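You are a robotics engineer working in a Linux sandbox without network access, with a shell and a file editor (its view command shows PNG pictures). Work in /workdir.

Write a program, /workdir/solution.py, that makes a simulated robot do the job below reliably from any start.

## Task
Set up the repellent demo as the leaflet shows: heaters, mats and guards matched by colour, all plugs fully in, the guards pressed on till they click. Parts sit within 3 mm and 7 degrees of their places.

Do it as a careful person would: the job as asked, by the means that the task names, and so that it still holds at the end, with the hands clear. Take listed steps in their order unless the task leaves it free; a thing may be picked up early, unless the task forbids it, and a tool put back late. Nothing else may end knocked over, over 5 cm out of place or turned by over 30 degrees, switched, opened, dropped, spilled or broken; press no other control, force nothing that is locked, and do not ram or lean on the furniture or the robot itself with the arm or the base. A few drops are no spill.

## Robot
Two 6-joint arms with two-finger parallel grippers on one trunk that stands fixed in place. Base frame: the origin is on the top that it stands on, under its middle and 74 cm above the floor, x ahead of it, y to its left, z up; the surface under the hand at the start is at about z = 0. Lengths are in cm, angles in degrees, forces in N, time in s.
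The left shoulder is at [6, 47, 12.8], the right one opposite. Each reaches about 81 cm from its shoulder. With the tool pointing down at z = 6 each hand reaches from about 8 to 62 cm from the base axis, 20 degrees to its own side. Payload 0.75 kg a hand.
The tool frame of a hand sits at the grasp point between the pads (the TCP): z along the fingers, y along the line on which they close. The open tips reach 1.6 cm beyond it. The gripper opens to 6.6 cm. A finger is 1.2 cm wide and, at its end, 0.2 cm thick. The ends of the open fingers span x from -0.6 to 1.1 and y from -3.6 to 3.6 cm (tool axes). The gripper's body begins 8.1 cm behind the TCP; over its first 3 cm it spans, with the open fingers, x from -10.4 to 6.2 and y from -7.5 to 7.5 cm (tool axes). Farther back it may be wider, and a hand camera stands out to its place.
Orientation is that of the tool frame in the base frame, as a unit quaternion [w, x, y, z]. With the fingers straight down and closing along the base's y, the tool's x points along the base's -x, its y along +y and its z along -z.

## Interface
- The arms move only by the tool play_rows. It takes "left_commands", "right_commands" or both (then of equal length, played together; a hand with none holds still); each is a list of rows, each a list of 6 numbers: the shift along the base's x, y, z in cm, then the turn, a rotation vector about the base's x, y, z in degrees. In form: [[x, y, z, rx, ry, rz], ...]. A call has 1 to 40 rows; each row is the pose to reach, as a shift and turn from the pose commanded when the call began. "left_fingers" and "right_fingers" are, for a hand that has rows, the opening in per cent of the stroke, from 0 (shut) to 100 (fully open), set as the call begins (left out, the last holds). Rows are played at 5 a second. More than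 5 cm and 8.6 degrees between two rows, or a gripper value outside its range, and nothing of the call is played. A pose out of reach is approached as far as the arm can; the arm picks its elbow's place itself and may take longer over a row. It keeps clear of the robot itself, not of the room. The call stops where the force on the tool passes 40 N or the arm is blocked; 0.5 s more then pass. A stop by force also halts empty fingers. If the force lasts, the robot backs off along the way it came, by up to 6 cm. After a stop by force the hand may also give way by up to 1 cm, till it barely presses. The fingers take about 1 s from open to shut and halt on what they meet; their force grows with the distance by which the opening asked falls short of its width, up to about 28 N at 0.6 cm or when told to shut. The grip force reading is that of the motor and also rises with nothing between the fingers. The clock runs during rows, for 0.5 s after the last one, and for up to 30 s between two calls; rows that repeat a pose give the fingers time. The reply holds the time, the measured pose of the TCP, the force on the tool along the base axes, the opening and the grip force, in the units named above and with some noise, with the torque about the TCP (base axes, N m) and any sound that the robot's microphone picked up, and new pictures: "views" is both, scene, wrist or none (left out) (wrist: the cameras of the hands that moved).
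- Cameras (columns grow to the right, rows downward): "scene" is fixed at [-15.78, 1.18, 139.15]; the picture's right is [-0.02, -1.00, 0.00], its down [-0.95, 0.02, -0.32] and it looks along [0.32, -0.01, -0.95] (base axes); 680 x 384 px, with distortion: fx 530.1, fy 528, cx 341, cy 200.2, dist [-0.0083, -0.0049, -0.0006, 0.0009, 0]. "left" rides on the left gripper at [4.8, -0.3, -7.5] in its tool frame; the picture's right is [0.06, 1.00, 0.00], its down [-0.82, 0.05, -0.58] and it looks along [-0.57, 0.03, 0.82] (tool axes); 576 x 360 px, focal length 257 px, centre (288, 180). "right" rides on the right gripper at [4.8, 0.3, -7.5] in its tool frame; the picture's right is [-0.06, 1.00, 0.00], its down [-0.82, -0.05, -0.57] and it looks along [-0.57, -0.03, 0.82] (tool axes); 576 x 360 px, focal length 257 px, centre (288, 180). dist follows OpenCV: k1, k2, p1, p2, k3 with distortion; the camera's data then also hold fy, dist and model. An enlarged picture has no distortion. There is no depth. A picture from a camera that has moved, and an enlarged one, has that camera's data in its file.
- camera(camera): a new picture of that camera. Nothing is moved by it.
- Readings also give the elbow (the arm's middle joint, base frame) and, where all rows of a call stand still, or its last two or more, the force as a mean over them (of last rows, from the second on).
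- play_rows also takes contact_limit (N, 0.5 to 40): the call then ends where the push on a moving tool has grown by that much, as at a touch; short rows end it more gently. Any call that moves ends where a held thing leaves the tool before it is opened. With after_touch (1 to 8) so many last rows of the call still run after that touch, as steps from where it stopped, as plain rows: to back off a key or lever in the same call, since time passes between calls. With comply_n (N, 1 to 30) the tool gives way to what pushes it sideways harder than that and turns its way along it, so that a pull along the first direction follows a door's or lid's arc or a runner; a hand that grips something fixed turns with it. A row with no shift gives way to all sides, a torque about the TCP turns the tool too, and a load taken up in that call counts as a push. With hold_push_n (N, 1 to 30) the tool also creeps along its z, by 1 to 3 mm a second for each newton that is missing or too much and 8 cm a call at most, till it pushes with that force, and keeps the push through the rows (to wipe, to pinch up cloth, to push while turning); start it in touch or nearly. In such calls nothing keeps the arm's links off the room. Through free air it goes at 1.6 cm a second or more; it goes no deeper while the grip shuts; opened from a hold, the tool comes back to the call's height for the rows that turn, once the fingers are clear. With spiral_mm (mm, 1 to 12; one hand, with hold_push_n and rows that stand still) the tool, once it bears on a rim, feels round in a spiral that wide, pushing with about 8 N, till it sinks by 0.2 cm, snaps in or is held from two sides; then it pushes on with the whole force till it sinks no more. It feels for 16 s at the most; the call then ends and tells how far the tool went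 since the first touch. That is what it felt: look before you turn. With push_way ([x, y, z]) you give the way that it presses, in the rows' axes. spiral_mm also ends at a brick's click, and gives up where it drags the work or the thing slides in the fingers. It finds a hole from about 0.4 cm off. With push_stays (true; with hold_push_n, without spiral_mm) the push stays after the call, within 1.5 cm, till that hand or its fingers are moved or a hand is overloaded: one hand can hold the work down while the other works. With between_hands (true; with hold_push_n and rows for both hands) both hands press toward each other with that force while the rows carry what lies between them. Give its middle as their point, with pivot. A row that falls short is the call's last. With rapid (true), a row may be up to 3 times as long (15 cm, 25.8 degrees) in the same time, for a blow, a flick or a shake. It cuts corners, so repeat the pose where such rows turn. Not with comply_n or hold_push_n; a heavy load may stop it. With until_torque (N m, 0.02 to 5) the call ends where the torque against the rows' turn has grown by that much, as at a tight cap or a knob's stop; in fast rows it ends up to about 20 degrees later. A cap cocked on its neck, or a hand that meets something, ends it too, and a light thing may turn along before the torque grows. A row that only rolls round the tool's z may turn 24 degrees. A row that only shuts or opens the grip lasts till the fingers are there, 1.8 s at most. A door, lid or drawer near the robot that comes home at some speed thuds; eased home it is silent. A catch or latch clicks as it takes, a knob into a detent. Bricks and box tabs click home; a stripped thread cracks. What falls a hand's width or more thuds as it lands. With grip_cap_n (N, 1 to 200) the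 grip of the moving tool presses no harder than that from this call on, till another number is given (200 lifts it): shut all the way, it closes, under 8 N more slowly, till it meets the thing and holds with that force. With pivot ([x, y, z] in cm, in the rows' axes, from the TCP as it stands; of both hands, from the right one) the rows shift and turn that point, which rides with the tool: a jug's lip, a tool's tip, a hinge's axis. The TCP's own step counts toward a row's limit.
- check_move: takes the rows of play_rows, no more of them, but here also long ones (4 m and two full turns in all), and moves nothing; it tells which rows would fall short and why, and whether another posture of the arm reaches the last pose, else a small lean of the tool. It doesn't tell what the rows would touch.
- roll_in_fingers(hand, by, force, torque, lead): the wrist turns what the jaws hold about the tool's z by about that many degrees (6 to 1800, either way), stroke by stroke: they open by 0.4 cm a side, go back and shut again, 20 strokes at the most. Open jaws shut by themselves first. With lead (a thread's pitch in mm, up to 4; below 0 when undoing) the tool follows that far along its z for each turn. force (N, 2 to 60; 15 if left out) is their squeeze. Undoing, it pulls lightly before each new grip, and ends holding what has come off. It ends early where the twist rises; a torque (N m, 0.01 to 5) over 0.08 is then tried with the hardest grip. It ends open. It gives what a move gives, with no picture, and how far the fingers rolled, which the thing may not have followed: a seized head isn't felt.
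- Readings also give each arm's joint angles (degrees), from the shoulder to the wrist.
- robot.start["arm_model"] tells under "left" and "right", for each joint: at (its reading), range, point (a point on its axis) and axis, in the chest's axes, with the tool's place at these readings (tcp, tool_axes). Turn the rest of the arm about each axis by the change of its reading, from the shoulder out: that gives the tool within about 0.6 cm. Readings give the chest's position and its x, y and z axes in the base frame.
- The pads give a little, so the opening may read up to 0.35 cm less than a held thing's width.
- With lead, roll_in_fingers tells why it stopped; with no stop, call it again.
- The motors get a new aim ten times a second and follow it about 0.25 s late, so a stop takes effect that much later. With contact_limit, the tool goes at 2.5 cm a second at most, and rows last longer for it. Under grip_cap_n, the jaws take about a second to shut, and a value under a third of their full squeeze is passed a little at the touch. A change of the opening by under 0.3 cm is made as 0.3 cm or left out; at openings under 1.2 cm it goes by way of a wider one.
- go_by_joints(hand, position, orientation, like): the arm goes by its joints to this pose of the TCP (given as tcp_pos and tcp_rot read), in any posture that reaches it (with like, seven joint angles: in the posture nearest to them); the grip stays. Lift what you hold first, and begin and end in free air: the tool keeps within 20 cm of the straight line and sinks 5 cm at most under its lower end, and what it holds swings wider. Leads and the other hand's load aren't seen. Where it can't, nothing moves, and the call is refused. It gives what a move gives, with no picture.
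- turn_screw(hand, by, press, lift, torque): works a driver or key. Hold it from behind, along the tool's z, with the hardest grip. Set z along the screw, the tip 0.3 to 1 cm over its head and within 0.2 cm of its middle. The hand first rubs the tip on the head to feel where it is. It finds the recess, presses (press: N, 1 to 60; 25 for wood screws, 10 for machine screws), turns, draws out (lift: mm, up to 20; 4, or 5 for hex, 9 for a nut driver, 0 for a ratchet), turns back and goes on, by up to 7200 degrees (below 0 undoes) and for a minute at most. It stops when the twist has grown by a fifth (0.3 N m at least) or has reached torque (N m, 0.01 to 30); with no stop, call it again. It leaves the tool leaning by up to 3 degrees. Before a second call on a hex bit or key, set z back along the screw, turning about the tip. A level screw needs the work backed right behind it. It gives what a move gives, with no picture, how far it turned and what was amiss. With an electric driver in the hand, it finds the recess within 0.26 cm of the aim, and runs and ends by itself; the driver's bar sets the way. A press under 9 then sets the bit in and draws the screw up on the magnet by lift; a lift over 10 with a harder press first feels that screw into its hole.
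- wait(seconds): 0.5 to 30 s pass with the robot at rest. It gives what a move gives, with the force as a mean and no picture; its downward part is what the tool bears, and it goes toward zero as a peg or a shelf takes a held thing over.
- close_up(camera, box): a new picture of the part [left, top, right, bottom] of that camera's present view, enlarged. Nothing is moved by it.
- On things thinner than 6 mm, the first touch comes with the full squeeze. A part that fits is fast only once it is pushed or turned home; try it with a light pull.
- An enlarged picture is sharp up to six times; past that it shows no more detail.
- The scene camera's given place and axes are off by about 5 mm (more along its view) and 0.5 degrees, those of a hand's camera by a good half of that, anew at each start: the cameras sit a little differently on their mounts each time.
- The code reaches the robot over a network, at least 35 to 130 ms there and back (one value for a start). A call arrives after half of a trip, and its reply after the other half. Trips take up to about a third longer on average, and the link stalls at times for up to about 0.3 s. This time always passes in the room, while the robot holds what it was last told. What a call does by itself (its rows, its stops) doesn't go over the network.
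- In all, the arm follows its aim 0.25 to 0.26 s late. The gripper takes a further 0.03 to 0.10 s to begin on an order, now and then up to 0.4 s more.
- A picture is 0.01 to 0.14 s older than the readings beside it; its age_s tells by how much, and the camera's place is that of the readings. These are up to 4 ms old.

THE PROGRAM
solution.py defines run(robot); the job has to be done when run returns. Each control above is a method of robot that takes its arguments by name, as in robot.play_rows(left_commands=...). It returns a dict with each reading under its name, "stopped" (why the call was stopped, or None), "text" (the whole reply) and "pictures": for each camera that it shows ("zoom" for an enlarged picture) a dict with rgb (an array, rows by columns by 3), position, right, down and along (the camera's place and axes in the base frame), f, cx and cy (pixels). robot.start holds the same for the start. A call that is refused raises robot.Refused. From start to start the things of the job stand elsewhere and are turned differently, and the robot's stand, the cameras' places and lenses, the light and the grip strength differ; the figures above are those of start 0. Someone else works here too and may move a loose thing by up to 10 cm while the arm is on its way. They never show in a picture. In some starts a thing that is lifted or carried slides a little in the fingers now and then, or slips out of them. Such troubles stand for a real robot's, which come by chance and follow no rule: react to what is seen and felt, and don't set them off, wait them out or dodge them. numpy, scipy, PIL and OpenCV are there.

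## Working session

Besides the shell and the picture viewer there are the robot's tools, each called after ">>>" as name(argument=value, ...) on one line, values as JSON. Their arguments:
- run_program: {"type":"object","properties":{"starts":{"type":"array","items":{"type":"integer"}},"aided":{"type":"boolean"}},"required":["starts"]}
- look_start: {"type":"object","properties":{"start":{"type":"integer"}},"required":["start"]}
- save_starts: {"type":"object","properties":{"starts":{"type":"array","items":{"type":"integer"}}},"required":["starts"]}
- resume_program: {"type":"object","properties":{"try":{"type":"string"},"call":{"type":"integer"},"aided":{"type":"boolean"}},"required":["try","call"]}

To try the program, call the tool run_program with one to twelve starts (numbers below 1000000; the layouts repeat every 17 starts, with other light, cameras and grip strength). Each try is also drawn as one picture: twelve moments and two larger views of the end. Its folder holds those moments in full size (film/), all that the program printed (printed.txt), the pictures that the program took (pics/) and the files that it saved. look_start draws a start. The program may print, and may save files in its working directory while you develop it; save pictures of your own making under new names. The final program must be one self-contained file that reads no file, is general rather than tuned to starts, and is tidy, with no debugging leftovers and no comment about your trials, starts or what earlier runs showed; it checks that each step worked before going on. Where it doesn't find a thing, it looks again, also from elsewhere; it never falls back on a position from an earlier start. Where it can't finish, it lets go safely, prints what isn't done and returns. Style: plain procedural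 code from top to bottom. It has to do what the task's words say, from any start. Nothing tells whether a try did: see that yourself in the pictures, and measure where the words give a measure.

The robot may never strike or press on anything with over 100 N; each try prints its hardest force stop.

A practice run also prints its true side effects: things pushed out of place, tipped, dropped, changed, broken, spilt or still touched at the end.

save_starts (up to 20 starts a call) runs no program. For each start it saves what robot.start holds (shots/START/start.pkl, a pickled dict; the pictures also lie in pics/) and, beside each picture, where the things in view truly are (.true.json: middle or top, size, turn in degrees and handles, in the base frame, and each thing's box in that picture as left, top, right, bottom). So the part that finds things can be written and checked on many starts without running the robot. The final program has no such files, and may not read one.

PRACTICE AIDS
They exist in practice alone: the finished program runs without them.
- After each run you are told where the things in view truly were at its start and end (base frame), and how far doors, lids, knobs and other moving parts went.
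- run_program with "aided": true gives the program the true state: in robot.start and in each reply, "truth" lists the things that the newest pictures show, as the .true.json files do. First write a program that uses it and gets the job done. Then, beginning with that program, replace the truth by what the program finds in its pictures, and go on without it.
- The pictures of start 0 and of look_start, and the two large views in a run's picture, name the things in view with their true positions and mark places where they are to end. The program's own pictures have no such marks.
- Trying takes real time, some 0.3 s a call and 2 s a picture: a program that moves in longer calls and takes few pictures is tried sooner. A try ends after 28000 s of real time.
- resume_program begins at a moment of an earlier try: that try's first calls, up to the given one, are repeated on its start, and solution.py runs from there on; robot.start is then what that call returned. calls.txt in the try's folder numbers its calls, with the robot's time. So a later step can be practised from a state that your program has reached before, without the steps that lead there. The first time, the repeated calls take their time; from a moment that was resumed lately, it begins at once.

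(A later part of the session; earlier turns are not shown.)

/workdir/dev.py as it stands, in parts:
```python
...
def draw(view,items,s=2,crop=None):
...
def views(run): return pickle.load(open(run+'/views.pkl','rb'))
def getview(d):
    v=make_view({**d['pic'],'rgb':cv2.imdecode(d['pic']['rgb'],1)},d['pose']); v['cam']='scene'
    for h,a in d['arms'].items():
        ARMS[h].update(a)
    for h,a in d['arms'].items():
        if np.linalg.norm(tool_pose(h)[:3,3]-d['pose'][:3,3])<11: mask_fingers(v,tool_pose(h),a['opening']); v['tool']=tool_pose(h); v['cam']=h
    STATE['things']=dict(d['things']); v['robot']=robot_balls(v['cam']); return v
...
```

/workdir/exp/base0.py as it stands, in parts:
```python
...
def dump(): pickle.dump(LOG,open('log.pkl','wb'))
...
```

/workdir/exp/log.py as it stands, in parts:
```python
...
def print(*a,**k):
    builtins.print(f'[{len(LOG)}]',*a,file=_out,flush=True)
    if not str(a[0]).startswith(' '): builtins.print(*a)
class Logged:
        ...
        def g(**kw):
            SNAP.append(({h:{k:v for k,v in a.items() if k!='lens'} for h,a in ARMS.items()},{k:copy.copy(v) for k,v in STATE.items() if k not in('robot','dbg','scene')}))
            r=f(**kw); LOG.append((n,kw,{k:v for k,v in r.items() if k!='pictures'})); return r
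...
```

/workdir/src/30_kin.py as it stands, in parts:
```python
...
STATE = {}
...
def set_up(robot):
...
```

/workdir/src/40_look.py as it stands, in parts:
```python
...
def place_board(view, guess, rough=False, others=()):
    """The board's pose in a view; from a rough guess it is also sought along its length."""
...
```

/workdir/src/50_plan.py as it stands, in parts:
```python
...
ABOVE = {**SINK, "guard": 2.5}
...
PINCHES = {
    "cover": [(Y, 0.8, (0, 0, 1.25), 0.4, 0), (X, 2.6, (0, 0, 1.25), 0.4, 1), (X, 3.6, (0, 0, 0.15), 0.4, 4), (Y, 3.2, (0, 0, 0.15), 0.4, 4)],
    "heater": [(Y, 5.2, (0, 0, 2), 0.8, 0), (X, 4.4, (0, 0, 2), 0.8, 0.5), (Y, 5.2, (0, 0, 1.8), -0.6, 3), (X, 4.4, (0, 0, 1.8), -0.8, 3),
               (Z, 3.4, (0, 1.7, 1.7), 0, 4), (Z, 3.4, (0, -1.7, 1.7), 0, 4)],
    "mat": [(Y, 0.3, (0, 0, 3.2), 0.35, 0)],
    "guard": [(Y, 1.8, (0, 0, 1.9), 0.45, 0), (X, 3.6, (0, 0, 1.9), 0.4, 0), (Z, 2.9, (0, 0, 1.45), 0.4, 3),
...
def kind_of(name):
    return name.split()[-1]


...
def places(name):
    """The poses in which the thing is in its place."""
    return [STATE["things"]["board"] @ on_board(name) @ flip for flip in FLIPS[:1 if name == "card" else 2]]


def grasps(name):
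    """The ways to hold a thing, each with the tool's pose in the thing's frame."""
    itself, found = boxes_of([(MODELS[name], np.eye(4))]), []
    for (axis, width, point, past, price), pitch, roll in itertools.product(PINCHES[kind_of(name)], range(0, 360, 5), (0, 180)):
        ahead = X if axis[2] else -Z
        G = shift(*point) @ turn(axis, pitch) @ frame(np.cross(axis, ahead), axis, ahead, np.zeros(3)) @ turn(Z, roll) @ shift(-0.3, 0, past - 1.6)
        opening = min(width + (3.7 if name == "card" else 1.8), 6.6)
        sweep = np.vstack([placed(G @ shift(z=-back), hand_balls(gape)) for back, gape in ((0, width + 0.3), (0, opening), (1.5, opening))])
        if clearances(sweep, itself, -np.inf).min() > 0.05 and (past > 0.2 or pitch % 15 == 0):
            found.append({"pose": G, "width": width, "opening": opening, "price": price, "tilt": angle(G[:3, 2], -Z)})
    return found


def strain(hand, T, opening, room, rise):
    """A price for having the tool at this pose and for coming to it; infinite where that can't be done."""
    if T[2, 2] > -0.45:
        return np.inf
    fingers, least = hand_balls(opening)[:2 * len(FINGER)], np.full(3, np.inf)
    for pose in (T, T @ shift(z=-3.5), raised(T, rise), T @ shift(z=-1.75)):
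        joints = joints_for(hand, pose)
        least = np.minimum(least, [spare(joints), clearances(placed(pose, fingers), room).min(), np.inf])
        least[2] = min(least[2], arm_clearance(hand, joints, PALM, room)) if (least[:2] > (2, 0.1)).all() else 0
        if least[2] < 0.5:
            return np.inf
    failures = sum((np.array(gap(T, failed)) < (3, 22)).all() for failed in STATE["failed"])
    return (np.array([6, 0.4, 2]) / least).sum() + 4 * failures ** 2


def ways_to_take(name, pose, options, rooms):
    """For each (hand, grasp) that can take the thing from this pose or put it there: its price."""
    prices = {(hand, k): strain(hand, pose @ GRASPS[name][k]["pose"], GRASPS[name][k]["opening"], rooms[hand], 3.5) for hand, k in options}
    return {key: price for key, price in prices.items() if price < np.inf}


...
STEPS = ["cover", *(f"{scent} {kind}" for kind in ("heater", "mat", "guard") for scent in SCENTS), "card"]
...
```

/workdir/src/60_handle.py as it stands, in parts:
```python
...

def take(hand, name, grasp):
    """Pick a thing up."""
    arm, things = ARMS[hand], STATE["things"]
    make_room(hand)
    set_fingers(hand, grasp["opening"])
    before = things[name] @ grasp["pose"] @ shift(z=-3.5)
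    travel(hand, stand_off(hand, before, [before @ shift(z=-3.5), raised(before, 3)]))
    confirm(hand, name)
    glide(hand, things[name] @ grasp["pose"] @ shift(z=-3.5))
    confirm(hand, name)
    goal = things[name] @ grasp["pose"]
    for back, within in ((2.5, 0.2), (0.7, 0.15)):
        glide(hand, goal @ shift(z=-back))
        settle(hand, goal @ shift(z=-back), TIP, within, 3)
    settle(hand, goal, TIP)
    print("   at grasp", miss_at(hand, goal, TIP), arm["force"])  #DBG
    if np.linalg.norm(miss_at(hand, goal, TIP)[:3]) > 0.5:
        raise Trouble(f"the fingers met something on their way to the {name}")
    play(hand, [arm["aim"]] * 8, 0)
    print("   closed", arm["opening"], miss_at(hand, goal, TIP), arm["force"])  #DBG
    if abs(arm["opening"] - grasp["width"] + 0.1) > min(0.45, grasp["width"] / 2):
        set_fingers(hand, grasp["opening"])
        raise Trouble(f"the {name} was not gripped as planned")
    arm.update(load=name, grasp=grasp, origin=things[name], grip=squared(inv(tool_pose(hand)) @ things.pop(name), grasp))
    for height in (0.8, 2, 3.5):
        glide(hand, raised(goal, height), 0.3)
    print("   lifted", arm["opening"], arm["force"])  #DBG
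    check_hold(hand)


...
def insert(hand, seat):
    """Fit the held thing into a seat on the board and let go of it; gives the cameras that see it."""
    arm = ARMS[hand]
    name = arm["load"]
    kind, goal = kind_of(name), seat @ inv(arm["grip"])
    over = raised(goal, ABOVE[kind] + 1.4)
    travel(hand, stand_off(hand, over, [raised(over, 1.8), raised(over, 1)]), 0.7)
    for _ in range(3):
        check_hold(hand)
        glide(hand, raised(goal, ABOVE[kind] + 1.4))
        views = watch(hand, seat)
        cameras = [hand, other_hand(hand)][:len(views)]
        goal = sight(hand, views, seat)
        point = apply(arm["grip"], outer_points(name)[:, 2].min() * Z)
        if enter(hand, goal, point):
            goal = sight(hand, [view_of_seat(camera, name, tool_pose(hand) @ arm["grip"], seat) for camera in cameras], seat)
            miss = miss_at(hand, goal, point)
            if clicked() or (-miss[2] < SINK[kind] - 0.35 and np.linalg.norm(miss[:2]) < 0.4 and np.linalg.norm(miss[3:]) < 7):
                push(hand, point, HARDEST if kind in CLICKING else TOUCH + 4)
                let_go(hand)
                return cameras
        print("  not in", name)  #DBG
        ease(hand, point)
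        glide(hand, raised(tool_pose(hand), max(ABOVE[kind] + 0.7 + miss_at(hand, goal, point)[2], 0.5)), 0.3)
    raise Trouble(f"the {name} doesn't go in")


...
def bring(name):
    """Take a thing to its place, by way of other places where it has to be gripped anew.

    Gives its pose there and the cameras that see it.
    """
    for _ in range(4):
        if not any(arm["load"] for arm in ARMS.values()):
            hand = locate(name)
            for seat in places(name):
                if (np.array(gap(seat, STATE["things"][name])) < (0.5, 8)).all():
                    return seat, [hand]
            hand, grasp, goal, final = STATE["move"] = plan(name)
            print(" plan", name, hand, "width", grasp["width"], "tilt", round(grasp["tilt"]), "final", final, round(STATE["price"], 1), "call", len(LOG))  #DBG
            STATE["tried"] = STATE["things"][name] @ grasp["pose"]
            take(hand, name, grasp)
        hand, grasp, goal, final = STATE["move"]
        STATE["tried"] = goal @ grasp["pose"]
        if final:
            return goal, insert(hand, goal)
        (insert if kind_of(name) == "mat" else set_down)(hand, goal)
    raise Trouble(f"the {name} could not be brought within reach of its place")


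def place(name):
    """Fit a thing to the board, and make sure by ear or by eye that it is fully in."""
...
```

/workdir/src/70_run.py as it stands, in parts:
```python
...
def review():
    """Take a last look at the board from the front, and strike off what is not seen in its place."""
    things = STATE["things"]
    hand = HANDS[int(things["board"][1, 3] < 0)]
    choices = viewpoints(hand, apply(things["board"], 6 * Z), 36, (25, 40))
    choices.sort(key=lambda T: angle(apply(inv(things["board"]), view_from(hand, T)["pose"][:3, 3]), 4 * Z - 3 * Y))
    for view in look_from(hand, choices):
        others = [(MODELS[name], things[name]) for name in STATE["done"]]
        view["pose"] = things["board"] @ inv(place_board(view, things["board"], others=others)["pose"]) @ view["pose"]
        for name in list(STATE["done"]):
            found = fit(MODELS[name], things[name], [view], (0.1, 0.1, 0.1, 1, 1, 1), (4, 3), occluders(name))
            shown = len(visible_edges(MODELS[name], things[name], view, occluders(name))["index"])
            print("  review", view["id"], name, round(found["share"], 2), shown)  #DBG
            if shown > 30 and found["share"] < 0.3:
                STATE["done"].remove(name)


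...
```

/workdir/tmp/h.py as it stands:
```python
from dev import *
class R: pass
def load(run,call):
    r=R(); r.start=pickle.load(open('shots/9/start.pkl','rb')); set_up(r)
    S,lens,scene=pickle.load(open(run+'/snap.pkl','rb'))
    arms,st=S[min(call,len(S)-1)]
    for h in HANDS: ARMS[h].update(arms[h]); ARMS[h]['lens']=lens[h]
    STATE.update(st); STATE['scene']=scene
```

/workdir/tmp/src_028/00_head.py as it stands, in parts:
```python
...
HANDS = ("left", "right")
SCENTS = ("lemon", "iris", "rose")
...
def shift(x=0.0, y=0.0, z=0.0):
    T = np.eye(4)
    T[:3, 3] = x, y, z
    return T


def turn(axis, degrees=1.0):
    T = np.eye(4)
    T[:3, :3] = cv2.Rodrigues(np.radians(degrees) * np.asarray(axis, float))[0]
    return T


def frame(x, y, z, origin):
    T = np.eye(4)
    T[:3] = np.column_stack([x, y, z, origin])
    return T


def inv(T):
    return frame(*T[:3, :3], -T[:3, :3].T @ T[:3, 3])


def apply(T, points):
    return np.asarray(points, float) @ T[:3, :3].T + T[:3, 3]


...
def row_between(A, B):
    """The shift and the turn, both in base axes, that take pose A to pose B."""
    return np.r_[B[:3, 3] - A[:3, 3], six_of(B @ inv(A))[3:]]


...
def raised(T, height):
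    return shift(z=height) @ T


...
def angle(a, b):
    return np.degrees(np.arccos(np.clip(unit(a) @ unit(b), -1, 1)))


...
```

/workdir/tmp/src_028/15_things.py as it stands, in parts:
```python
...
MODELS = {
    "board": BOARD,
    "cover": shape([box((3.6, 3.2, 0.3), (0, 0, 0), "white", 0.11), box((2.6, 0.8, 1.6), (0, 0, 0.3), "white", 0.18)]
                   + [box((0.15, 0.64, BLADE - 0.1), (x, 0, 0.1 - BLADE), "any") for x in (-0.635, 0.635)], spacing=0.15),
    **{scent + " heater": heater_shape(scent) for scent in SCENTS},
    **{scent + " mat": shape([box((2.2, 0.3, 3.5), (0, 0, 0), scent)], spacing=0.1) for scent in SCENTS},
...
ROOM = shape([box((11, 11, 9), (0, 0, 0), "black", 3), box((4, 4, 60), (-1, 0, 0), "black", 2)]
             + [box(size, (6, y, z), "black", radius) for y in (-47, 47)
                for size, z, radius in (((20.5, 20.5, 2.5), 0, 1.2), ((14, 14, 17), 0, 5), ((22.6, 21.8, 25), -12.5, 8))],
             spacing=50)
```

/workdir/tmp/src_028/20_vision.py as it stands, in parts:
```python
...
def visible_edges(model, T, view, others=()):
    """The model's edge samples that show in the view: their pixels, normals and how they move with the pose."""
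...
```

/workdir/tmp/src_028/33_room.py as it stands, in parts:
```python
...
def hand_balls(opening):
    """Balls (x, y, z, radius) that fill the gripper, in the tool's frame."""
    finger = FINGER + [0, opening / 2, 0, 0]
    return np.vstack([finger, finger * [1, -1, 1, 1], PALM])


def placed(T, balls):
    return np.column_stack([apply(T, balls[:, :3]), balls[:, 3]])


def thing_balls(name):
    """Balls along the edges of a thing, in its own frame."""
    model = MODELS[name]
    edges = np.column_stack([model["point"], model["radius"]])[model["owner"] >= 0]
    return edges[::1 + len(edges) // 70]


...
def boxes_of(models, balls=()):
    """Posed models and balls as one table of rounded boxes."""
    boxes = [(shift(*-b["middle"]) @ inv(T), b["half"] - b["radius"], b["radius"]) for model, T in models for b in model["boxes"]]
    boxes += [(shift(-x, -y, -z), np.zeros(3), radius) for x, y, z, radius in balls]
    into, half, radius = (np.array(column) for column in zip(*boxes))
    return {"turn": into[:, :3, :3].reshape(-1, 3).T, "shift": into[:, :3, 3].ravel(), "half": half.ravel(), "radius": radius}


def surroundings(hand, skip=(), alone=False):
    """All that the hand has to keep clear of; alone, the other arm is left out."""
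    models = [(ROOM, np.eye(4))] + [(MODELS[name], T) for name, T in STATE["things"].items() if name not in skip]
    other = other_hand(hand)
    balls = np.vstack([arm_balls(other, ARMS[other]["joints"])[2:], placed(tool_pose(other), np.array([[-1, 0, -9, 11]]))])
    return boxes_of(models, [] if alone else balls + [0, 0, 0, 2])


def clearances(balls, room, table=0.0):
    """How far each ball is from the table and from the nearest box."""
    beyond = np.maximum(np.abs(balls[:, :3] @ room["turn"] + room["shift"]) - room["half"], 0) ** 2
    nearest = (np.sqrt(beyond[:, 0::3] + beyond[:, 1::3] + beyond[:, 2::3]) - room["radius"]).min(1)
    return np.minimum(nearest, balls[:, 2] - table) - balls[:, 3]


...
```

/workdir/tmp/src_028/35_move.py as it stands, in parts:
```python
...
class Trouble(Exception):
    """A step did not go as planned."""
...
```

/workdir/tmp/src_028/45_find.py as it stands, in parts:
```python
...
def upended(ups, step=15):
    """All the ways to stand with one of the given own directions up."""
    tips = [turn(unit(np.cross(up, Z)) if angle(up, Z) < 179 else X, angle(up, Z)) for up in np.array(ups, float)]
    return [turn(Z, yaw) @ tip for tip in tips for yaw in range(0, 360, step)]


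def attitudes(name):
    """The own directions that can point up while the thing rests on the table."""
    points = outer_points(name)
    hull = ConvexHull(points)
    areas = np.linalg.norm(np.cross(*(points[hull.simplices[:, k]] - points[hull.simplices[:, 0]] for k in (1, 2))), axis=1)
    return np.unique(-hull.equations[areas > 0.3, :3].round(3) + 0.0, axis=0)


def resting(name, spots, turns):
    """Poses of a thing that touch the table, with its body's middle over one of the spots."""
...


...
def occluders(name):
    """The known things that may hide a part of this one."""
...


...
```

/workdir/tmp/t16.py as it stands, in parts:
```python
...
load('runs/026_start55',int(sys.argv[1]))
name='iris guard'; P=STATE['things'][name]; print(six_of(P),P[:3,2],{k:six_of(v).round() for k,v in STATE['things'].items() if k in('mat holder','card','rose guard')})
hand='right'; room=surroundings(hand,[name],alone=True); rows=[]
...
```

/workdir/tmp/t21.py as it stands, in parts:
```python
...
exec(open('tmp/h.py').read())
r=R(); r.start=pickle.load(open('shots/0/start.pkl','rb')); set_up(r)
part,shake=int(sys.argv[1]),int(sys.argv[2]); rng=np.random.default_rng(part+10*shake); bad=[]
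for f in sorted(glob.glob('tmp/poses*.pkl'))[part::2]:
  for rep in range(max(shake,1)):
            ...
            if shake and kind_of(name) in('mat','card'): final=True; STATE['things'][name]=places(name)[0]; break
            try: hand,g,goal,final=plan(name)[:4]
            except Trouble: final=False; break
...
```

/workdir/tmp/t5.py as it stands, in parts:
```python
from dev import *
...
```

View /workdir/tmp/a.png

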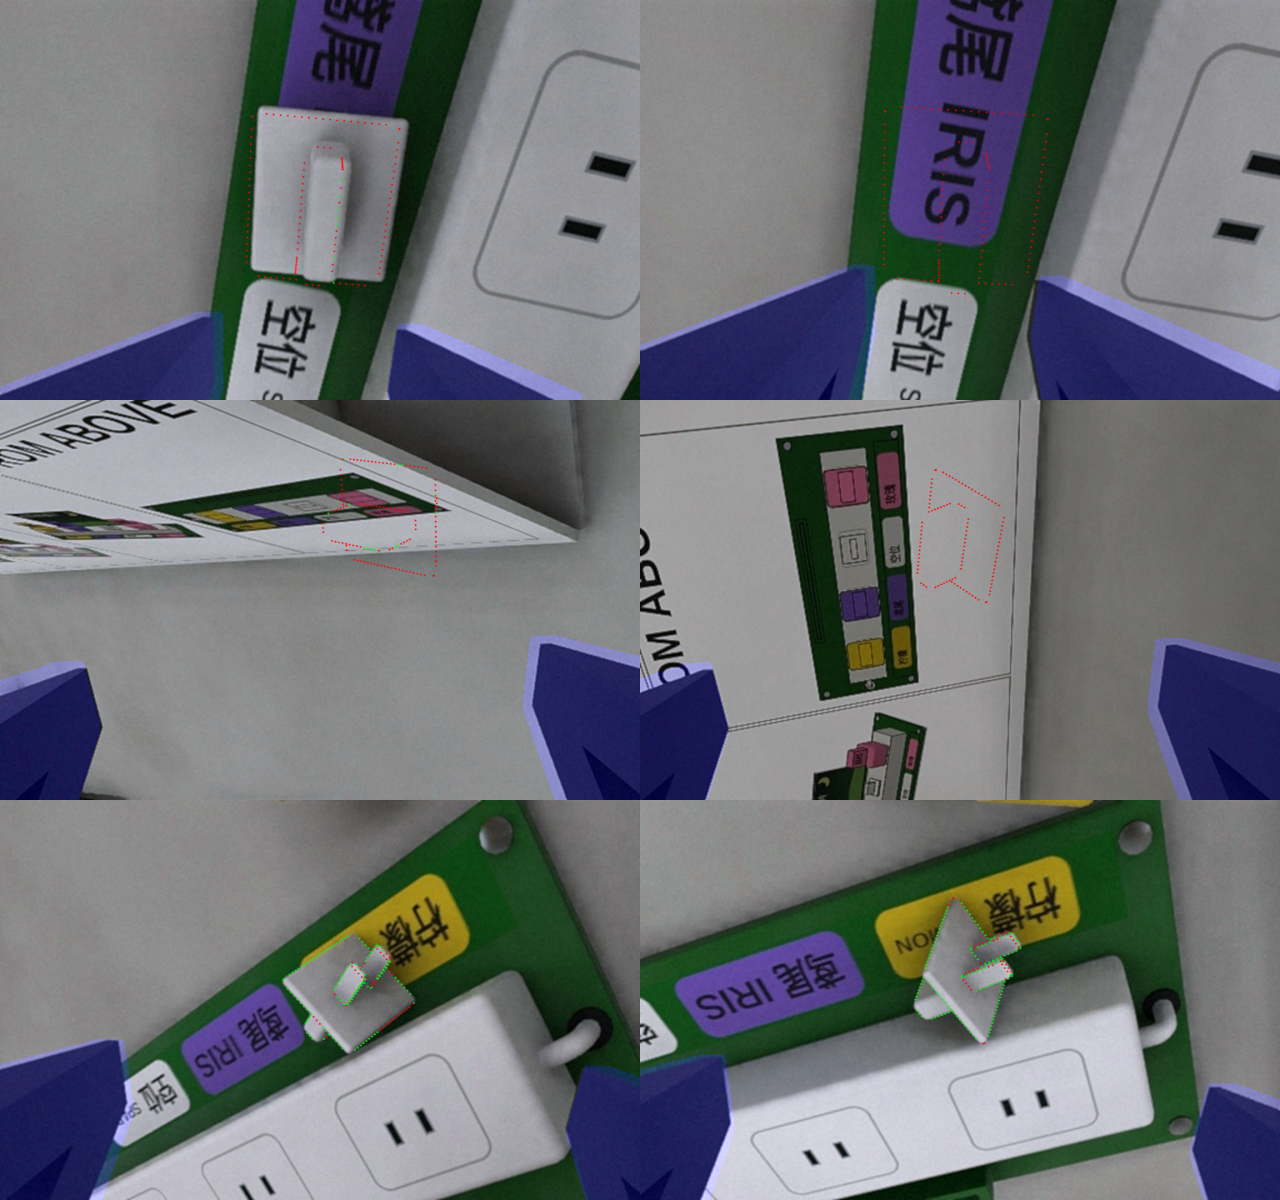

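```bash
cd /workdir && sed -n '/inspect cover/,/Trouble/p' runs/030_start71/trace.txt | grep -v "lower\|push" | cut -c1-170 | head -64; grep review runs/030_start65/trace.txt | head -3;  cat > tmp/t27.py <<'E'
exec(open('tmp/h.py').read())
ims=[]
for run in sys.argv[1:]:
    V=views(run); load(run,10**6); v=getview(V[-1]); things=STATE['things']
    others = [(MODELS[name], things[name]) for name in STEPS]
    f=place_board(v, things["board"], others=others); print(f['share'],row_between(things['board'],f['pose']))
    v["pose"] = things["board"] @ inv(f["pose"]) @ v["pose"]
    ims.append(cv2.resize(draw(v,[(MODELS[n],things[n],occluders(n)) for n in STEPS+['board']],s=2),(864,540),interpolation=cv2.INTER_AREA))
cv2.imwrite('tmp/a.png',np.vstack(ims))
E
./py tmp/t27.py runs/030_start65
```

```text
[90]   inspect cover [46, 47] 0.8 [39.37 38.71  1.29] tilt 1
[90]  plan cover left width 0.8 tilt 20 final True 2.4 call 90
[94]    confirm 48 0.79 [-0.18  0.29  0.21  0.03 -0.   -0.51]
[97]    confirm 49 0.82 [ 0.03  0.03  0.02  0.03  0.01 -0.09]
[107]    at grasp [ 0.02 -0.02  0.03 -0.05  0.18  0.17] [ 6.7  0.2 -0.9]
[108]    closed 0.68 [ 0.04  0.11 -0.02  0.07  0.1   0.04] [ 3.1 -0.2  0.7]
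[111]    lifted 0.68 [-1.4 -0.6 -4.3]
[115]     host 50 0.87 217 [ 0.02 -0.11  0.08 -0.13 -0.2   0.16]
[115]     post 0.041 [-21.68 -12.52  10.11]
[118]     host 51 0.8 487 [-0.05 -0.21 -0.25  0.17  0.33 -0.39]
[118]     post 0.034 [ 14.71 -20.25  10.11]
[121]     host 52 0.64 566 [ 0.1  -0.18  0.01 -0.2   0.24  0.12]
[121]     held 0.48 157 slid [ 0.    0.19 -0.01 -0.12  0.46 -0.05] off [-0.1   0.15  2.81 -0.49  0.68 -0.22]
[149]     host 53 0.88 212 [ 0.05 -0.05  0.08 -0.09 -0.3   0.16]
[151]     host 54 0.58 475 [ 0.12 -0.16 -0.01 -0.16  0.2   0.09]
[151]     held 0.56 77 slid [ 0.4   0.05 -0.21 -0.11  2.96 -0.04] off [ 0.14 -0.42  0.44 -3.35  0.17 -0.2 ]
[151]   not in cover
[157]     host 55 0.86 235 [ 0.06 -0.09  0.03 -0.1  -0.17  0.14]
[157]     post 0.04 [-21.68 -12.52  10.11]
[160]     host 56 0.87 616 [-0.07 -0.23 -0.28  0.17  0.33 -0.45]
[160]     post 0.033 [ 14.71 -20.25  10.11]
[163]     host 57 0.7 686 [ 0.15 -0.25  0.02 -0.33 -0.42  0.22]
[163]     held 0.47 139 slid [-0.38  0.12  0.08 -0.11 -2.66  0.03] off [ 0.12  0.24  4.04  1.69 -1.16 -0.2 ]
[184]     host 58 0.89 220 [ 0.07 -0.08  0.08 -0.1  -0.32  0.18]
[186]     host 59 0.62 520 [ 0.13 -0.19 -0.01 -0.23 -0.31  0.14]
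[186]     held 0.51 78 slid [ 0.42  0.09 -0.11 -0.13  2.65  0.07] off [ 0.09 -0.42  0.47 -3.18 -0.07  0.28]
[186]   not in cover
[190]     host 60 0.87 234 [ 0.02 -0.1   0.08 -0.08 -0.19  0.15]
[190]     post 0.04 [-21.68 -12.52  10.11]
[193]     host 61 0.82 572 [-0.08 -0.21 -0.25  0.18  0.32 -0.46]
[193]     post 0.033 [ 14.71 -20.25  10.11]
[196]     host 62 0.67 655 [ 0.16 -0.24  0.04 -0.27 -0.35  0.19]
[196]     held 0.49 155 slid [-0.51  0.21  0.15  0.1  -0.74  0.07] off [-0.06  0.38  3.14  0.48 -0.73  0.08]
[225]     host 63 0.88 215 [ 0.05 -0.06  0.05 -0.09 -0.27  0.19]
[227]     host 64 0.64 541 [ 0.17 -0.23  0.01 -0.29 -0.35  0.18]
[227]     held 0.55 74 slid [ 0.54  0.11 -0.21 -0.16  0.11 -0.05] off [ 0.08 -0.44  0.52 -0.35  0.22 -0.3 ]
[227]   not in cover
[228] Trouble: the cover doesn't go in.
[252]   inspect cover [65, 66] 0.86 [39.83 39.04  1.33] tilt 2
[252]  plan cover left width 0.8 tilt 20 final True 2.7 call 252
[256]    confirm 67 0.91 [-0.02  0.19  0.14  0.04  0.    0.53]
[259]    confirm 68 0.75 [-0.15 -0.01  0.01  0.01 -0.    0.11]
[271]    at grasp [ 0.05 -0.04  0.   -0.   -0.2  -0.15] [-8.   0.2 -1.4]
[272]    closed 0.69 [-0.   -0.03 -0.02 -0.   -0.2  -0.15] [-5.4  0.8  0.1]
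[275]    lifted 0.68 [-1.1 -0.1 -4.5]
[279]     host 69 0.83 273 [ 0.02 -0.01  0.07 -0.05 -0.65  0.28]
[279]     post 0.049 [ 21.68 -12.52  10.11]
[282]     host 70 0.71 403 [ 0.2  -0.19  0.04 -0.25  0.33  0.23]
[282]     held 0.47 95 slid [ 0.19 -0.02 -0.21 -0.02 -0.89 -0.05] off [-0.05  0.5   3.15 -0.71  1.05 -0.31]
[306]     host 71 0.73 228 [ 0.04  0.05  0.07 -0.05 -0.65  0.19]
[308]     host 72 0.64 321 [ 0.18 -0.18  0.   -0.22  0.37  0.22]
[308]     held 0.49 78 slid [ 0.01  0.04 -0.03  0.02 -0.57 -0.04] off [ 0.01 -0.01  0.18 -0.85 -0.16 -0.06]
[321]   inspect lemon heater [73, 74] 0.71 [29.73 17.6   2.91] tilt 96
[324]   inspect lemon heater [73, 74, 75] 0.74 [29.71 17.52  2.89] tilt 96
[324]  plan lemon heater left width 5.2 tilt 75 final False 9.0 call 324
[328]    confirm 76 0.89 [ 0.13  0.12  0.11  0.18  0.11 -0.13]
[331]    confirm 77 0.89 [-0.02  0.04 -0.05  0.05  0.03 -0.22]
[341]    at grasp [ 0.03  0.04 -0.05  0.07 -0.19  0.22] [ 0.8 -2.   3. ]
[342]    closed 5.12 [-0.03 -0.    0.01 -0.16  0.06  0.49] [ 0.7 -4.7 11.4]
[345]    lifted 5.12 [-0.9  1.6 -5.2]
[369]   inspect lemon heater [78, 79] 0.78 [14.83 -1.84  2.09] tilt 91
[369]  plan lemon heater left width 5.2 tilt 35 final True 4.3 call 369
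[374]    confirm 80 0.12 [-0.1   0.04 -0.05  0.01  0.01  0.01]
[374] Trouble: the lemon heater is not where it was.
[1018]   review 160 cover 0.67 114
[1018]   review 160 lemon heater 0.82 69
[1018]   review 160 iris heater 0.79 73
0.8484022668173605 [ 0.04  0.12  0.12  0.24 -0.23 -0.01]
```

View /workdir/tmp/a.png

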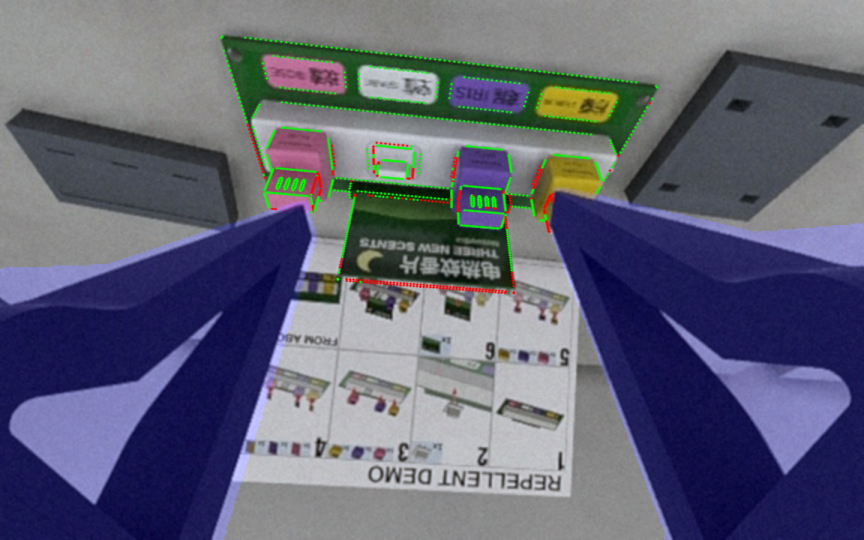

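```bash
cd /workdir && ./py tmp/t5.py runs/030_start71 50 53; sed -n '/^\[121\]/,/^\[151\]/p' runs/030_start71/trace.txt | grep lower | cut -c1-120 | tail -12
```

```text
[136]      lower [-0.02 -0.04 -1.5  -0.06 -0.14  0.13] [ 0.7 -1.7  2.8]
[137]      lower [-0.03  0.03 -1.49  0.17 -0.06  0.13] [ 2.9 -3.9  3.3]
[138]      lower [-0.01 -0.01 -1.29  0.09 -0.14  0.17] [ 2.3 -3.6  3.2]
[139]      lower [-0.02 -0.01 -1.26  0.09 -0.14  0.17] [ 0.4 -0.8  2.3]
[140]      lower [-0.02 -0.02 -1.22  0.02 -0.06  0.15] [ 1.  -1.6  4.9]
[141]      lower [-0.   -0.04 -0.89  0.09 -0.15  0.21] [ 2.1 -4.9  3.3]
[142]      lower [-0.02 -0.01 -0.85  0.17 -0.07  0.2 ] [ 1.6 -1.1  2.8]
[143]      lower [-0.01 -0.02 -0.73  0.17 -0.07  0.22] [ 0.5 -0.6  2.8]
[144]      lower [-0.02 -0.04 -0.42  0.01 -0.05  0.39] [ 2.3 -4.1  2.8]
[145]      lower [-0.04 -0.03 -0.36  0.17 -0.07  0.25] [ 1.5 -2.   3.6]
[146]      lower [-0.02 -0.04 -0.15  0.17 -0.07  0.28] [ 2.7 -3.2  3.4]
[147]      lower [-0.03 -0.01 -0.11  0.19 -0.09  0.2 ] [ 3.2 -4.8 11.6]
```

View /workdir/tmp/a.png

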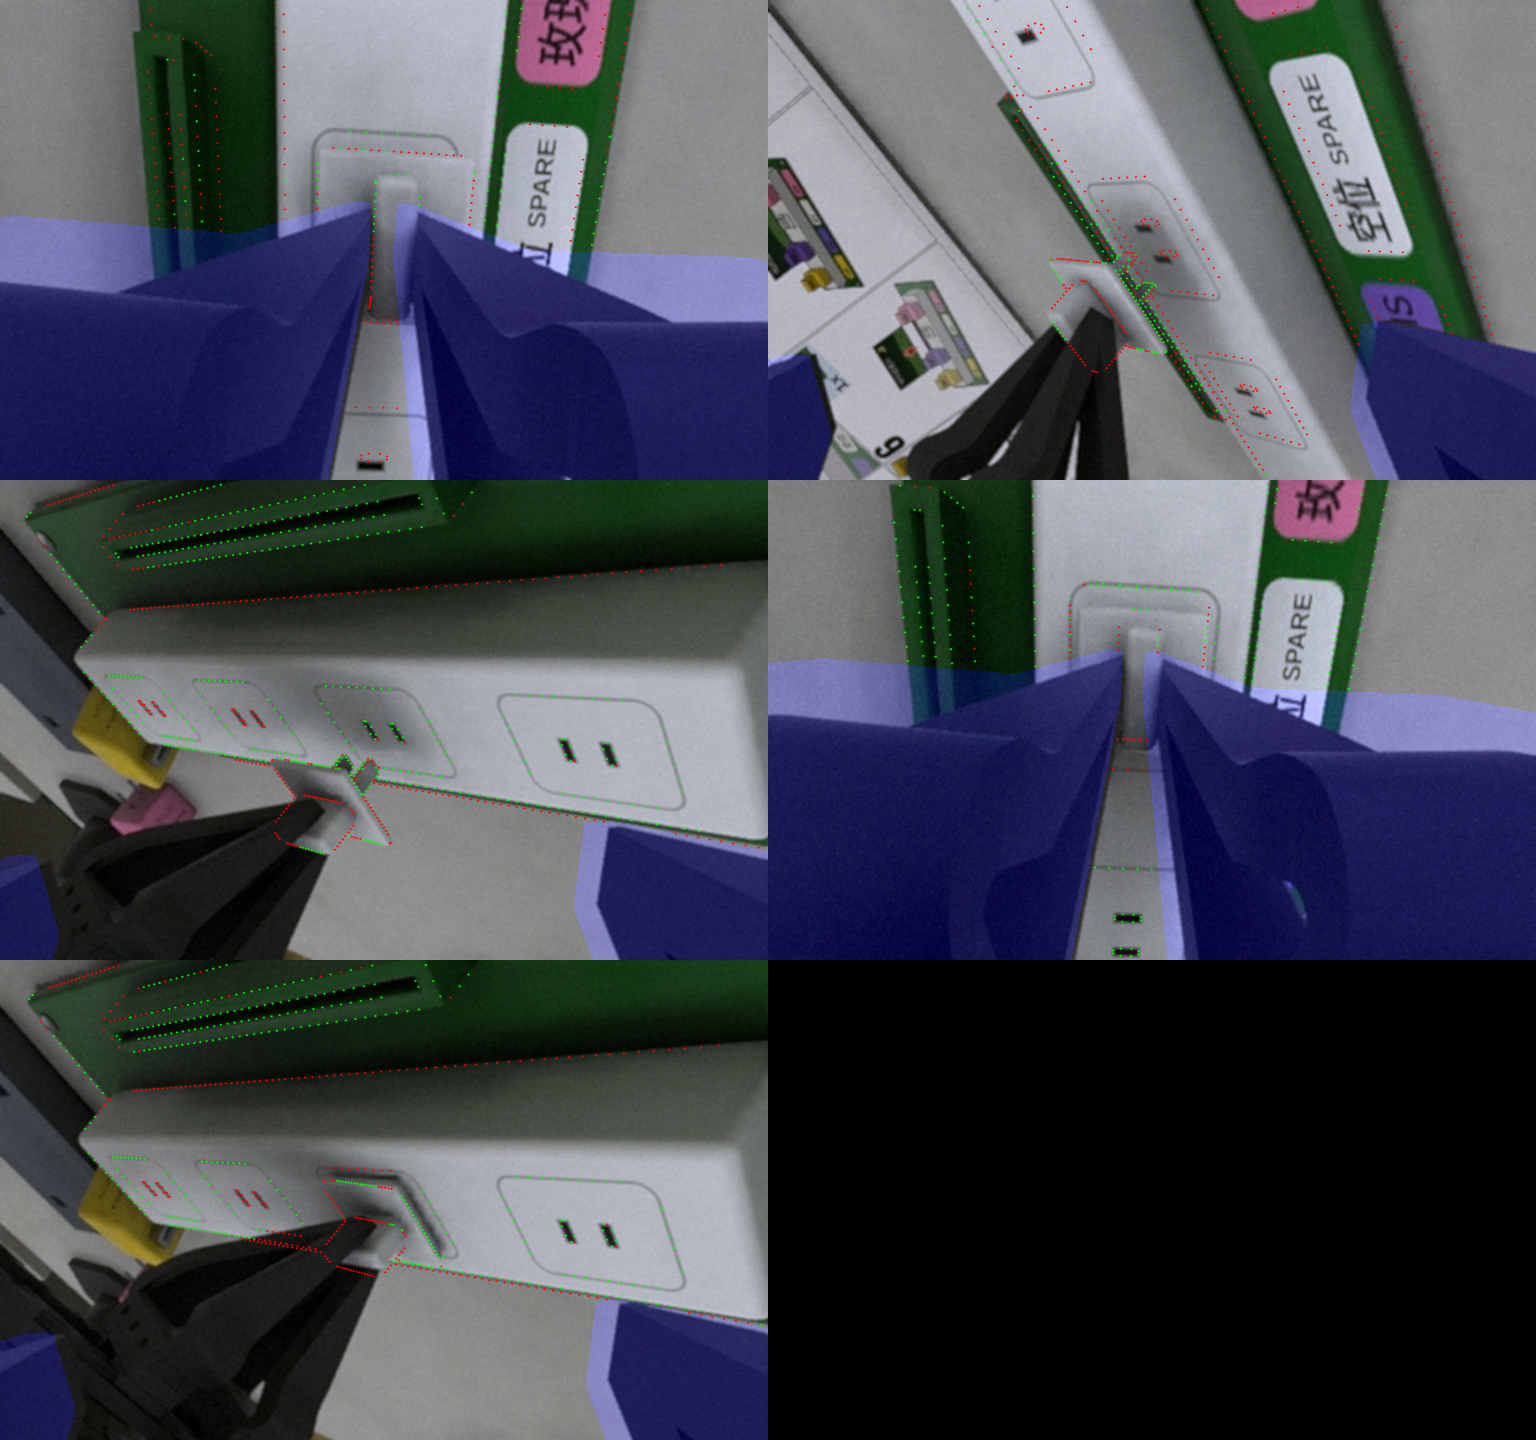

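```bash
cd /workdir && python3 - <<'E'
def sub(f,a,b,n=1):
    s=open(f).read(); assert s.count(a)>=1,(f,a); assert n!=1 or s.count(a)==1,(f,a,s.count(a)); open(f,'w').write(s.replace(a,b))
sub('src/60_handle.py','np.linalg.norm(miss[:2]) < 0.4 and','np.linalg.norm(miss[:2]) < 0.65 and')
sub('src/70_run.py','''            shown = len(visible_edges(MODELS[name], things[name], view, occluders(name))["index"])
''','''            shown = len(visible_edges(MODELS[name], things[name], view, occluders(name))["index"])
            whole = len(visible_edges(MODELS[name], things[name], {**view, "blind": 0 * view["blind"]})["index"])
''')
sub('src/70_run.py','if shown > 30 and','if shown > 0.6 * whole and')
sub('src/70_run.py','round(found["share"], 2), shown)','round(found["share"], 2), round(shown / (whole + 1), 2))')
s=open('src/50_plan.py').read()
a=s.index('def grasps(name):'); b=s.index('def strain(')
s=s[:a]+'''def odd_pinches(name):
    """Pinches all over a thing, for where it lies too cramped for the handy ones."""
    spots = {(k, 2 * b["half"][k], *(b["middle"] + np.maximum(b["half"] - 0.55, 0) * np.roll([0, u, v], k)))
             for b in MODELS[name]["boxes"][:2] for k, u, v in itertools.product(range(3), (-1, 0, 1), (-1, 0, 1))}
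    return [(np.eye(3)[k], width, point, 0.3, 8) for k, width, *point in sorted(spots) if width < 5.3]


def grasps(name, pinches, gape, step):
    """The ways for a hand to hold a thing, each with the tool's pose in the thing's frame; the fingers open wider than it by the gape."""
    itself, found = boxes_of([(MODELS[name], np.eye(4))]), []
    for (axis, width, point, past, price), pitch, roll in itertools.product(pinches, range(0, 360, step), (0, 180)):
        ahead = X if axis[2] else -Z
        G = shift(*point) @ turn(axis, pitch) @ frame(np.cross(axis, ahead), axis, ahead, np.zeros(3)) @ turn(Z, roll) @ shift(-0.3, 0, past - 1.6)
        opening = min(width + gape, 6.6)
        sweep = np.vstack([placed(G @ shift(z=-back), hand_balls(apart)) for back, apart in ((0, width + 0.3), (0, opening), (1.5, opening))])
        if clearances(sweep, itself, -np.inf).min() > 0.05 and (past > 0.2 or pitch % 15 == 0):
            found += [{"hand": hand, "pose": G, "width": width, "opening": opening, "price": price, "tilt": angle(G[:3, 2], -Z)} for hand in HANDS]
    return found


'''+s[b:]
a=s.index('def ways_to_take(')
s=s[:a]+'''def ways_to_take(pose, options, rooms):
    """Those of the grasps that can take a thing from this pose or put it there, as pairs of price and grasp, the cheapest first."""
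    ways = [(strain(grasp["hand"], pose @ grasp["pose"], grasp["opening"], rooms[grasp["hand"]], 3.5), grasp) for grasp in options]
    return sorted([way for way in ways if way[0] < np.inf], key=lambda way: way[0])


def price_the_fit(name, grasp, rooms):
    """Note in a grasp the price of fitting the thing to its place with it, and the thing's pose there."""
    hand, rise, seats = grasp["hand"], ABOVE[kind_of(name)] + 1.4, places(name)
    prices = [strain(hand, seat @ grasp["pose"], grasp["width"] + 1, rooms[hand], rise) if grasp["tilt"] < 56 else np.inf for seat in seats]
    grasp.update(fit=min(prices) + (grasp["tilt"] / 25) ** 2 + grasp["price"], seat=seats[np.argmin(prices)])


def stops(name, more_ups=()):
    """Poses in which the thing may be set down on its way: on free parts of the table, or a mat in a free slot."""
    kind = kind_of(name)
    if kind == "mat":
        return [T for other in STEPS if kind_of(other) == "mat" and other not in STATE["done"] + [name] for T in places(other)]
    spots = np.array(list(itertools.product(range(12, 50, 4), range(-36, 37, 4), [9], [0])), float)
    room = surroundings("left", [name], alone=True)
    free = clearances(spots, {**room, "half": room["half"] + np.tile([0, 0, 9], len(room["radius"]))})
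    chosen = []
    for spot in spots[np.argsort(np.abs(spots[:, 1]) / 12 - np.minimum(free, 8))]:
        if free[(spots == spot).all(1)][0] > 5 and all(np.linalg.norm(spot - other) > 11 for other in chosen):
            chosen.append(spot)
    ups = {"heater": [X, -X, Y, -Y], "guard": [Z, Y, -Y], "cover": [(0, 0.78, 0.62), (0, -0.78, 0.62)], "card": []}[kind]
    return resting(name, [spot[:3] for spot in chosen[:7]], upended([*ups, *more_ups], 30)) if ups else []


def moves_with(name, options, waysides):
    """The moves that these grasps allow, straight to the thing's place or to one of the waysides, each with its price."""
    rooms = {hand: surroundings(hand, [name], alone=True) for hand in HANDS}
    for grasp in options:
        price_the_fit(name, grasp, rooms)
    takes = ways_to_take(STATE["things"][name], options, rooms)
    moves = [(price + grasp["fit"], grasp, grasp["seat"], True) for price, grasp in takes if grasp["fit"] < np.inf]
    firsts = sorted([{**grasp, "take": price + grasp["price"]} for price, grasp in takes], key=lambda grasp: grasp["take"])
    seconds = sorted(options, key=lambda grasp: grasp["fit"])
    for stop in waysides if takes else ():
        bar = min([move[0] for move in moves], default=np.inf) - 4
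        puts = ways_to_take(stop, [grasp for grasp in firsts if grasp["take"] < bar - 2][::1 + len(firsts) // 15][:40], rooms)
        if puts:
            first, grasp = min(((price + grasp["take"], grasp) for price, grasp in puts), key=lambda way: way[0])
            onward = ways_to_take(stop, [second for second in seconds if first + second["fit"] < bar][::3][:60], rooms)
            rest = min([price + second["fit"] for price, second in onward], default=50 + abs(stop[1, 3]) + angle(stop[:3, 2], Z))
            moves.append((first + rest + 3, grasp, stop, False))
    return moves


def plan(name):
    """The next move for a thing: a grasp, the pose to take it to, and whether that is its place."""
    handy = grasps(name, PINCHES[kind_of(name)], 3.7 if name == "card" else 1.8, 5)
    moves = moves_with(name, handy, stops(name))
    if not moves:
        moves = moves_with(name, handy + grasps(name, odd_pinches(name), 1.0, 10), stops(name, [STATE["things"][name][2, :3]]))
    if not moves:
        raise Trouble(f"there is no way to take the {name}")
    STATE["price"] = min(move[0] for move in moves)  #DBG
    return min(moves, key=lambda move: move[0])[1:]


STEPS = ["cover", *(f"{scent} {kind}" for kind in ("heater", "mat", "guard") for scent in SCENTS), "card"]
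'''
s=s.replace("[::1 + len(firsts) // 15][:40]","[::min(1 + len(firsts) // 10, 3)][:40]")
open('src/50_plan.py','w').write(s)
sub('src/60_handle.py','''            hand, grasp, goal, final = STATE["move"] = plan(name)
            print(" plan", name, hand, ''','''            grasp, goal, final = STATE["move"] = plan(name)
            print(" plan", name, grasp["hand"], ''')
sub('src/60_handle.py','''            take(hand, name, grasp)
        hand, grasp, goal, final = STATE["move"]
''','''            take(grasp["hand"], name, grasp)
        grasp, goal, final = STATE["move"]
''')
sub('src/60_handle.py','''            return goal, insert(hand, goal)
        (insert if kind_of(name) == "mat" else set_down)(hand, goal)''','''            return goal, insert(grasp["hand"], goal)
        (insert if kind_of(name) == "mat" else set_down)(grasp["hand"], goal)''')
sub('tmp/t21.py','hand,g,goal,final=plan(name)[:4]','g,goal,final=plan(name)')
E
grep -n "def upended" -A4 src/45_find.py; ./par tmp/t21.py 0
cat > tmp/t28.py <<'E'
# things put close to obstacles
exec(open('tmp/h.py').read())
r=R(); r.start=pickle.load(open('shots/0/start.pkl','rb')); set_up(r)
part=int(sys.argv[1]); rng=np.random.default_rng(part); bad=[]; tally={}
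for f in sorted(glob.glob('tmp/poses*.pkl'))[part::2]:
  P=pickle.load(open(f,'rb'))
  for name in ['cover']*3+['lemon heater','iris heater','iris guard','rose guard']:
    things=dict(P); done=STEPS[:STEPS.index(name)]; STATE.update(things=things,done=done,failed=[])
    for n in done: things[n]=places(n)[0]
    mid=apply(P[name],MODELS[name]['boxes'][0]['middle'])
    room=boxes_of([(ROOM,np.eye(4))]+[(MODELS[n],Q) for n,Q in things.items() if n!=name])
    ups=attitudes(name) if name=='cover' else [P[name][2,:3]]
    for _ in range(400):
        spot=mid+np.r_[rng.uniform(-9,9,2),0]
        T=resting(name,[spot],[turn(Z,rng.uniform(0,360))@upended([ups[rng.integers(len(ups))]],360)[0]])[0]
        if (np.abs(apply(inv(P['board']),spot)[:2])<[17,6.5]).all(): T=raised(T,.8)
        c=clearances(placed(raised(T,1),thing_balls(name)),room,-9).min(); c0=clearances(placed(raised(T,.3),thing_balls(name)),room,-9).min()
        if .2<c0 and c<1.5: break
    else: continue
    things[name]=T; s=''; t0=time.time()
    for k in range(4):
        try: g,goal,final=plan(name)
        except Trouble: final=False; s+='X'; break
        s+='o' if g['price']==8 else 'h'; things[name]=goal
        if final: break
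    if not final: things[name]=T; bad.append((name,things,done)); s+=' NONE'
    tally.setdefault((kind_of(name),s),[]).append(round(time.time()-t0))
for k in sorted(tally): print(k,len(tally[k]),'max s',max(tally[k]))
pickle.dump(bad,open(f'tmp/bad9_{part}.pkl','wb'))
E
./par tmp/t28.py
```

```text
109:def upended(ups, step=15):
110-    """All the ways to stand with one of the given own directions up."""
111-    tips = [turn(unit(np.cross(up, Z)) if angle(up, Z) < 179 else X, angle(up, Z)) for up in np.array(ups, float)]
112-    return [turn(Z, yaw) @ tip for tip in tips for yaw in range(0, 360, step)]
113-
18 cc0(2) lh35(4) ih40(5) rh+30(5) lm+0(2) im+10(2) rm0(3) lg45(7) ig+5(2) rg55(8) cc35(4) 7s
20 cc20(2) lh+30(4) ih30(5) rh45(6) lm20(5) im0(4) rm0(3) lg40(7) ig45(7) rg40(6) cc10(1) 5s
23 cc10(2) lh35(5) ih50(7) rh+30(4) lm35(5) im15(4) rm0(3) lg+0(2) ig50(7) rg45(7) cc15(2) 6s
28 cc15(2) lh+30(4) ih50(8) rh+30(4) lm15(4) im0(3) rm0(3) lg40(7) ig+45(8) rg45(6) cc5(1) 8s
32 cc5(2) lh10(2) ih+30(4) rh+30(4) lm35(5) im15(4) rm0(3) lg+0(2) ig40(6) rg40(6) cc15(1) 7s
42 cc10(2) lh35(6) ih35(5) rh30(6) lm40(5) im15(5) rm0(5) lg+0(2) ig55(10) rg45(9) cc15(1) 6s
46 cc10(2) lh10(2) ih0(1) rh30(5) lm40(5) im15(4) rm0(4) lg+40(6) ig50(7) rg+40(6) cc15(1) 7s
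51 cc15(2) lh50(8) ih+30(4) rh+30(5) lm30(4) im15(4) rm0(3) lg+45(7) ig+40(6) rg40(8) cc15(1) 10s
58 cc5(2) lh40(5) ih15(2) rh+35(4) lm15(4) im0(3) rm0(3) lg+40(6) ig50(8) rg55(10) cc0(1) 7s
19 cc0(1) lh+30(4) ih+35(4) rh+30(4) lm0(3) im0(3) rm0(3) lg0(2) ig40(6) rg+40(6) cc0(1) 8s
22 cc10(2) lh50(7) ih40(6) rh30(4) lm35(5) im15(4) rm0(3) lg+0(2) ig40(7) rg35(6) cc15(1) 6s
26 cc15(2) lh0(1) ih30(4) rh+35(4) lm15(4) im0(3) rm0(3) lg50(9) ig+40(6) rg+40(6) cc5(1) 8s
31 cc5(1) lh5(2) ih30(4) rh+30(4) lm15(4) im0(3) rm0(3) lg55(11) ig35(6) rg+40(6) cc5(1) 7s
33 cc10(2) lh+35(4) ih+30(4) rh50(8) lm35(5) im15(4) rm0(3) lg+0(1) ig45(7) rg55(8) cc15(1) 8s
44 cc25(3) lh40(9) ih35(5) rh50(9) lm35(5) im15(5) rm0(3) lg+0(2) ig+40(6) rg+40(6) cc15(2) 9s
47 cc10(2) lh55(8) ih0(2) rh50(8) lm35(5) im15(5) rm0(4) lg+0(2) ig40(8) rg55(9) cc15(1) 6s
55 cc0(1) lh+30(5) ih45(7) rh50(9) lm0(3) im0(3) rm0(3) lg45(8) ig+40(6) rg35(6) cc0(1) 7s
('cover', 'h') 13 max s 1
('cover', 'hh') 8 max s 4
('cover', 'hhhh NONE') 4 max s 15
('cover', 'oh') 2 max s 3
('guard', 'h') 7 max s 1
('guard', 'hh') 10 max s 2
('heater', 'h') 11 max s 1
('heater', 'hh') 7 max s 2
('cover', 'h') 14 max s 1
('cover', 'hh') 4 max s 4
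('cover', 'hhhh NONE') 2 max s 14
('cover', 'oh') 4 max s 3
('guard', 'h') 3 max s 1
('guard', 'hh') 12 max s 2
('heater', 'h') 13 max s 1
('heater', 'hh') 2 max s 2
('heater', 'oh') 1 max s 3
```

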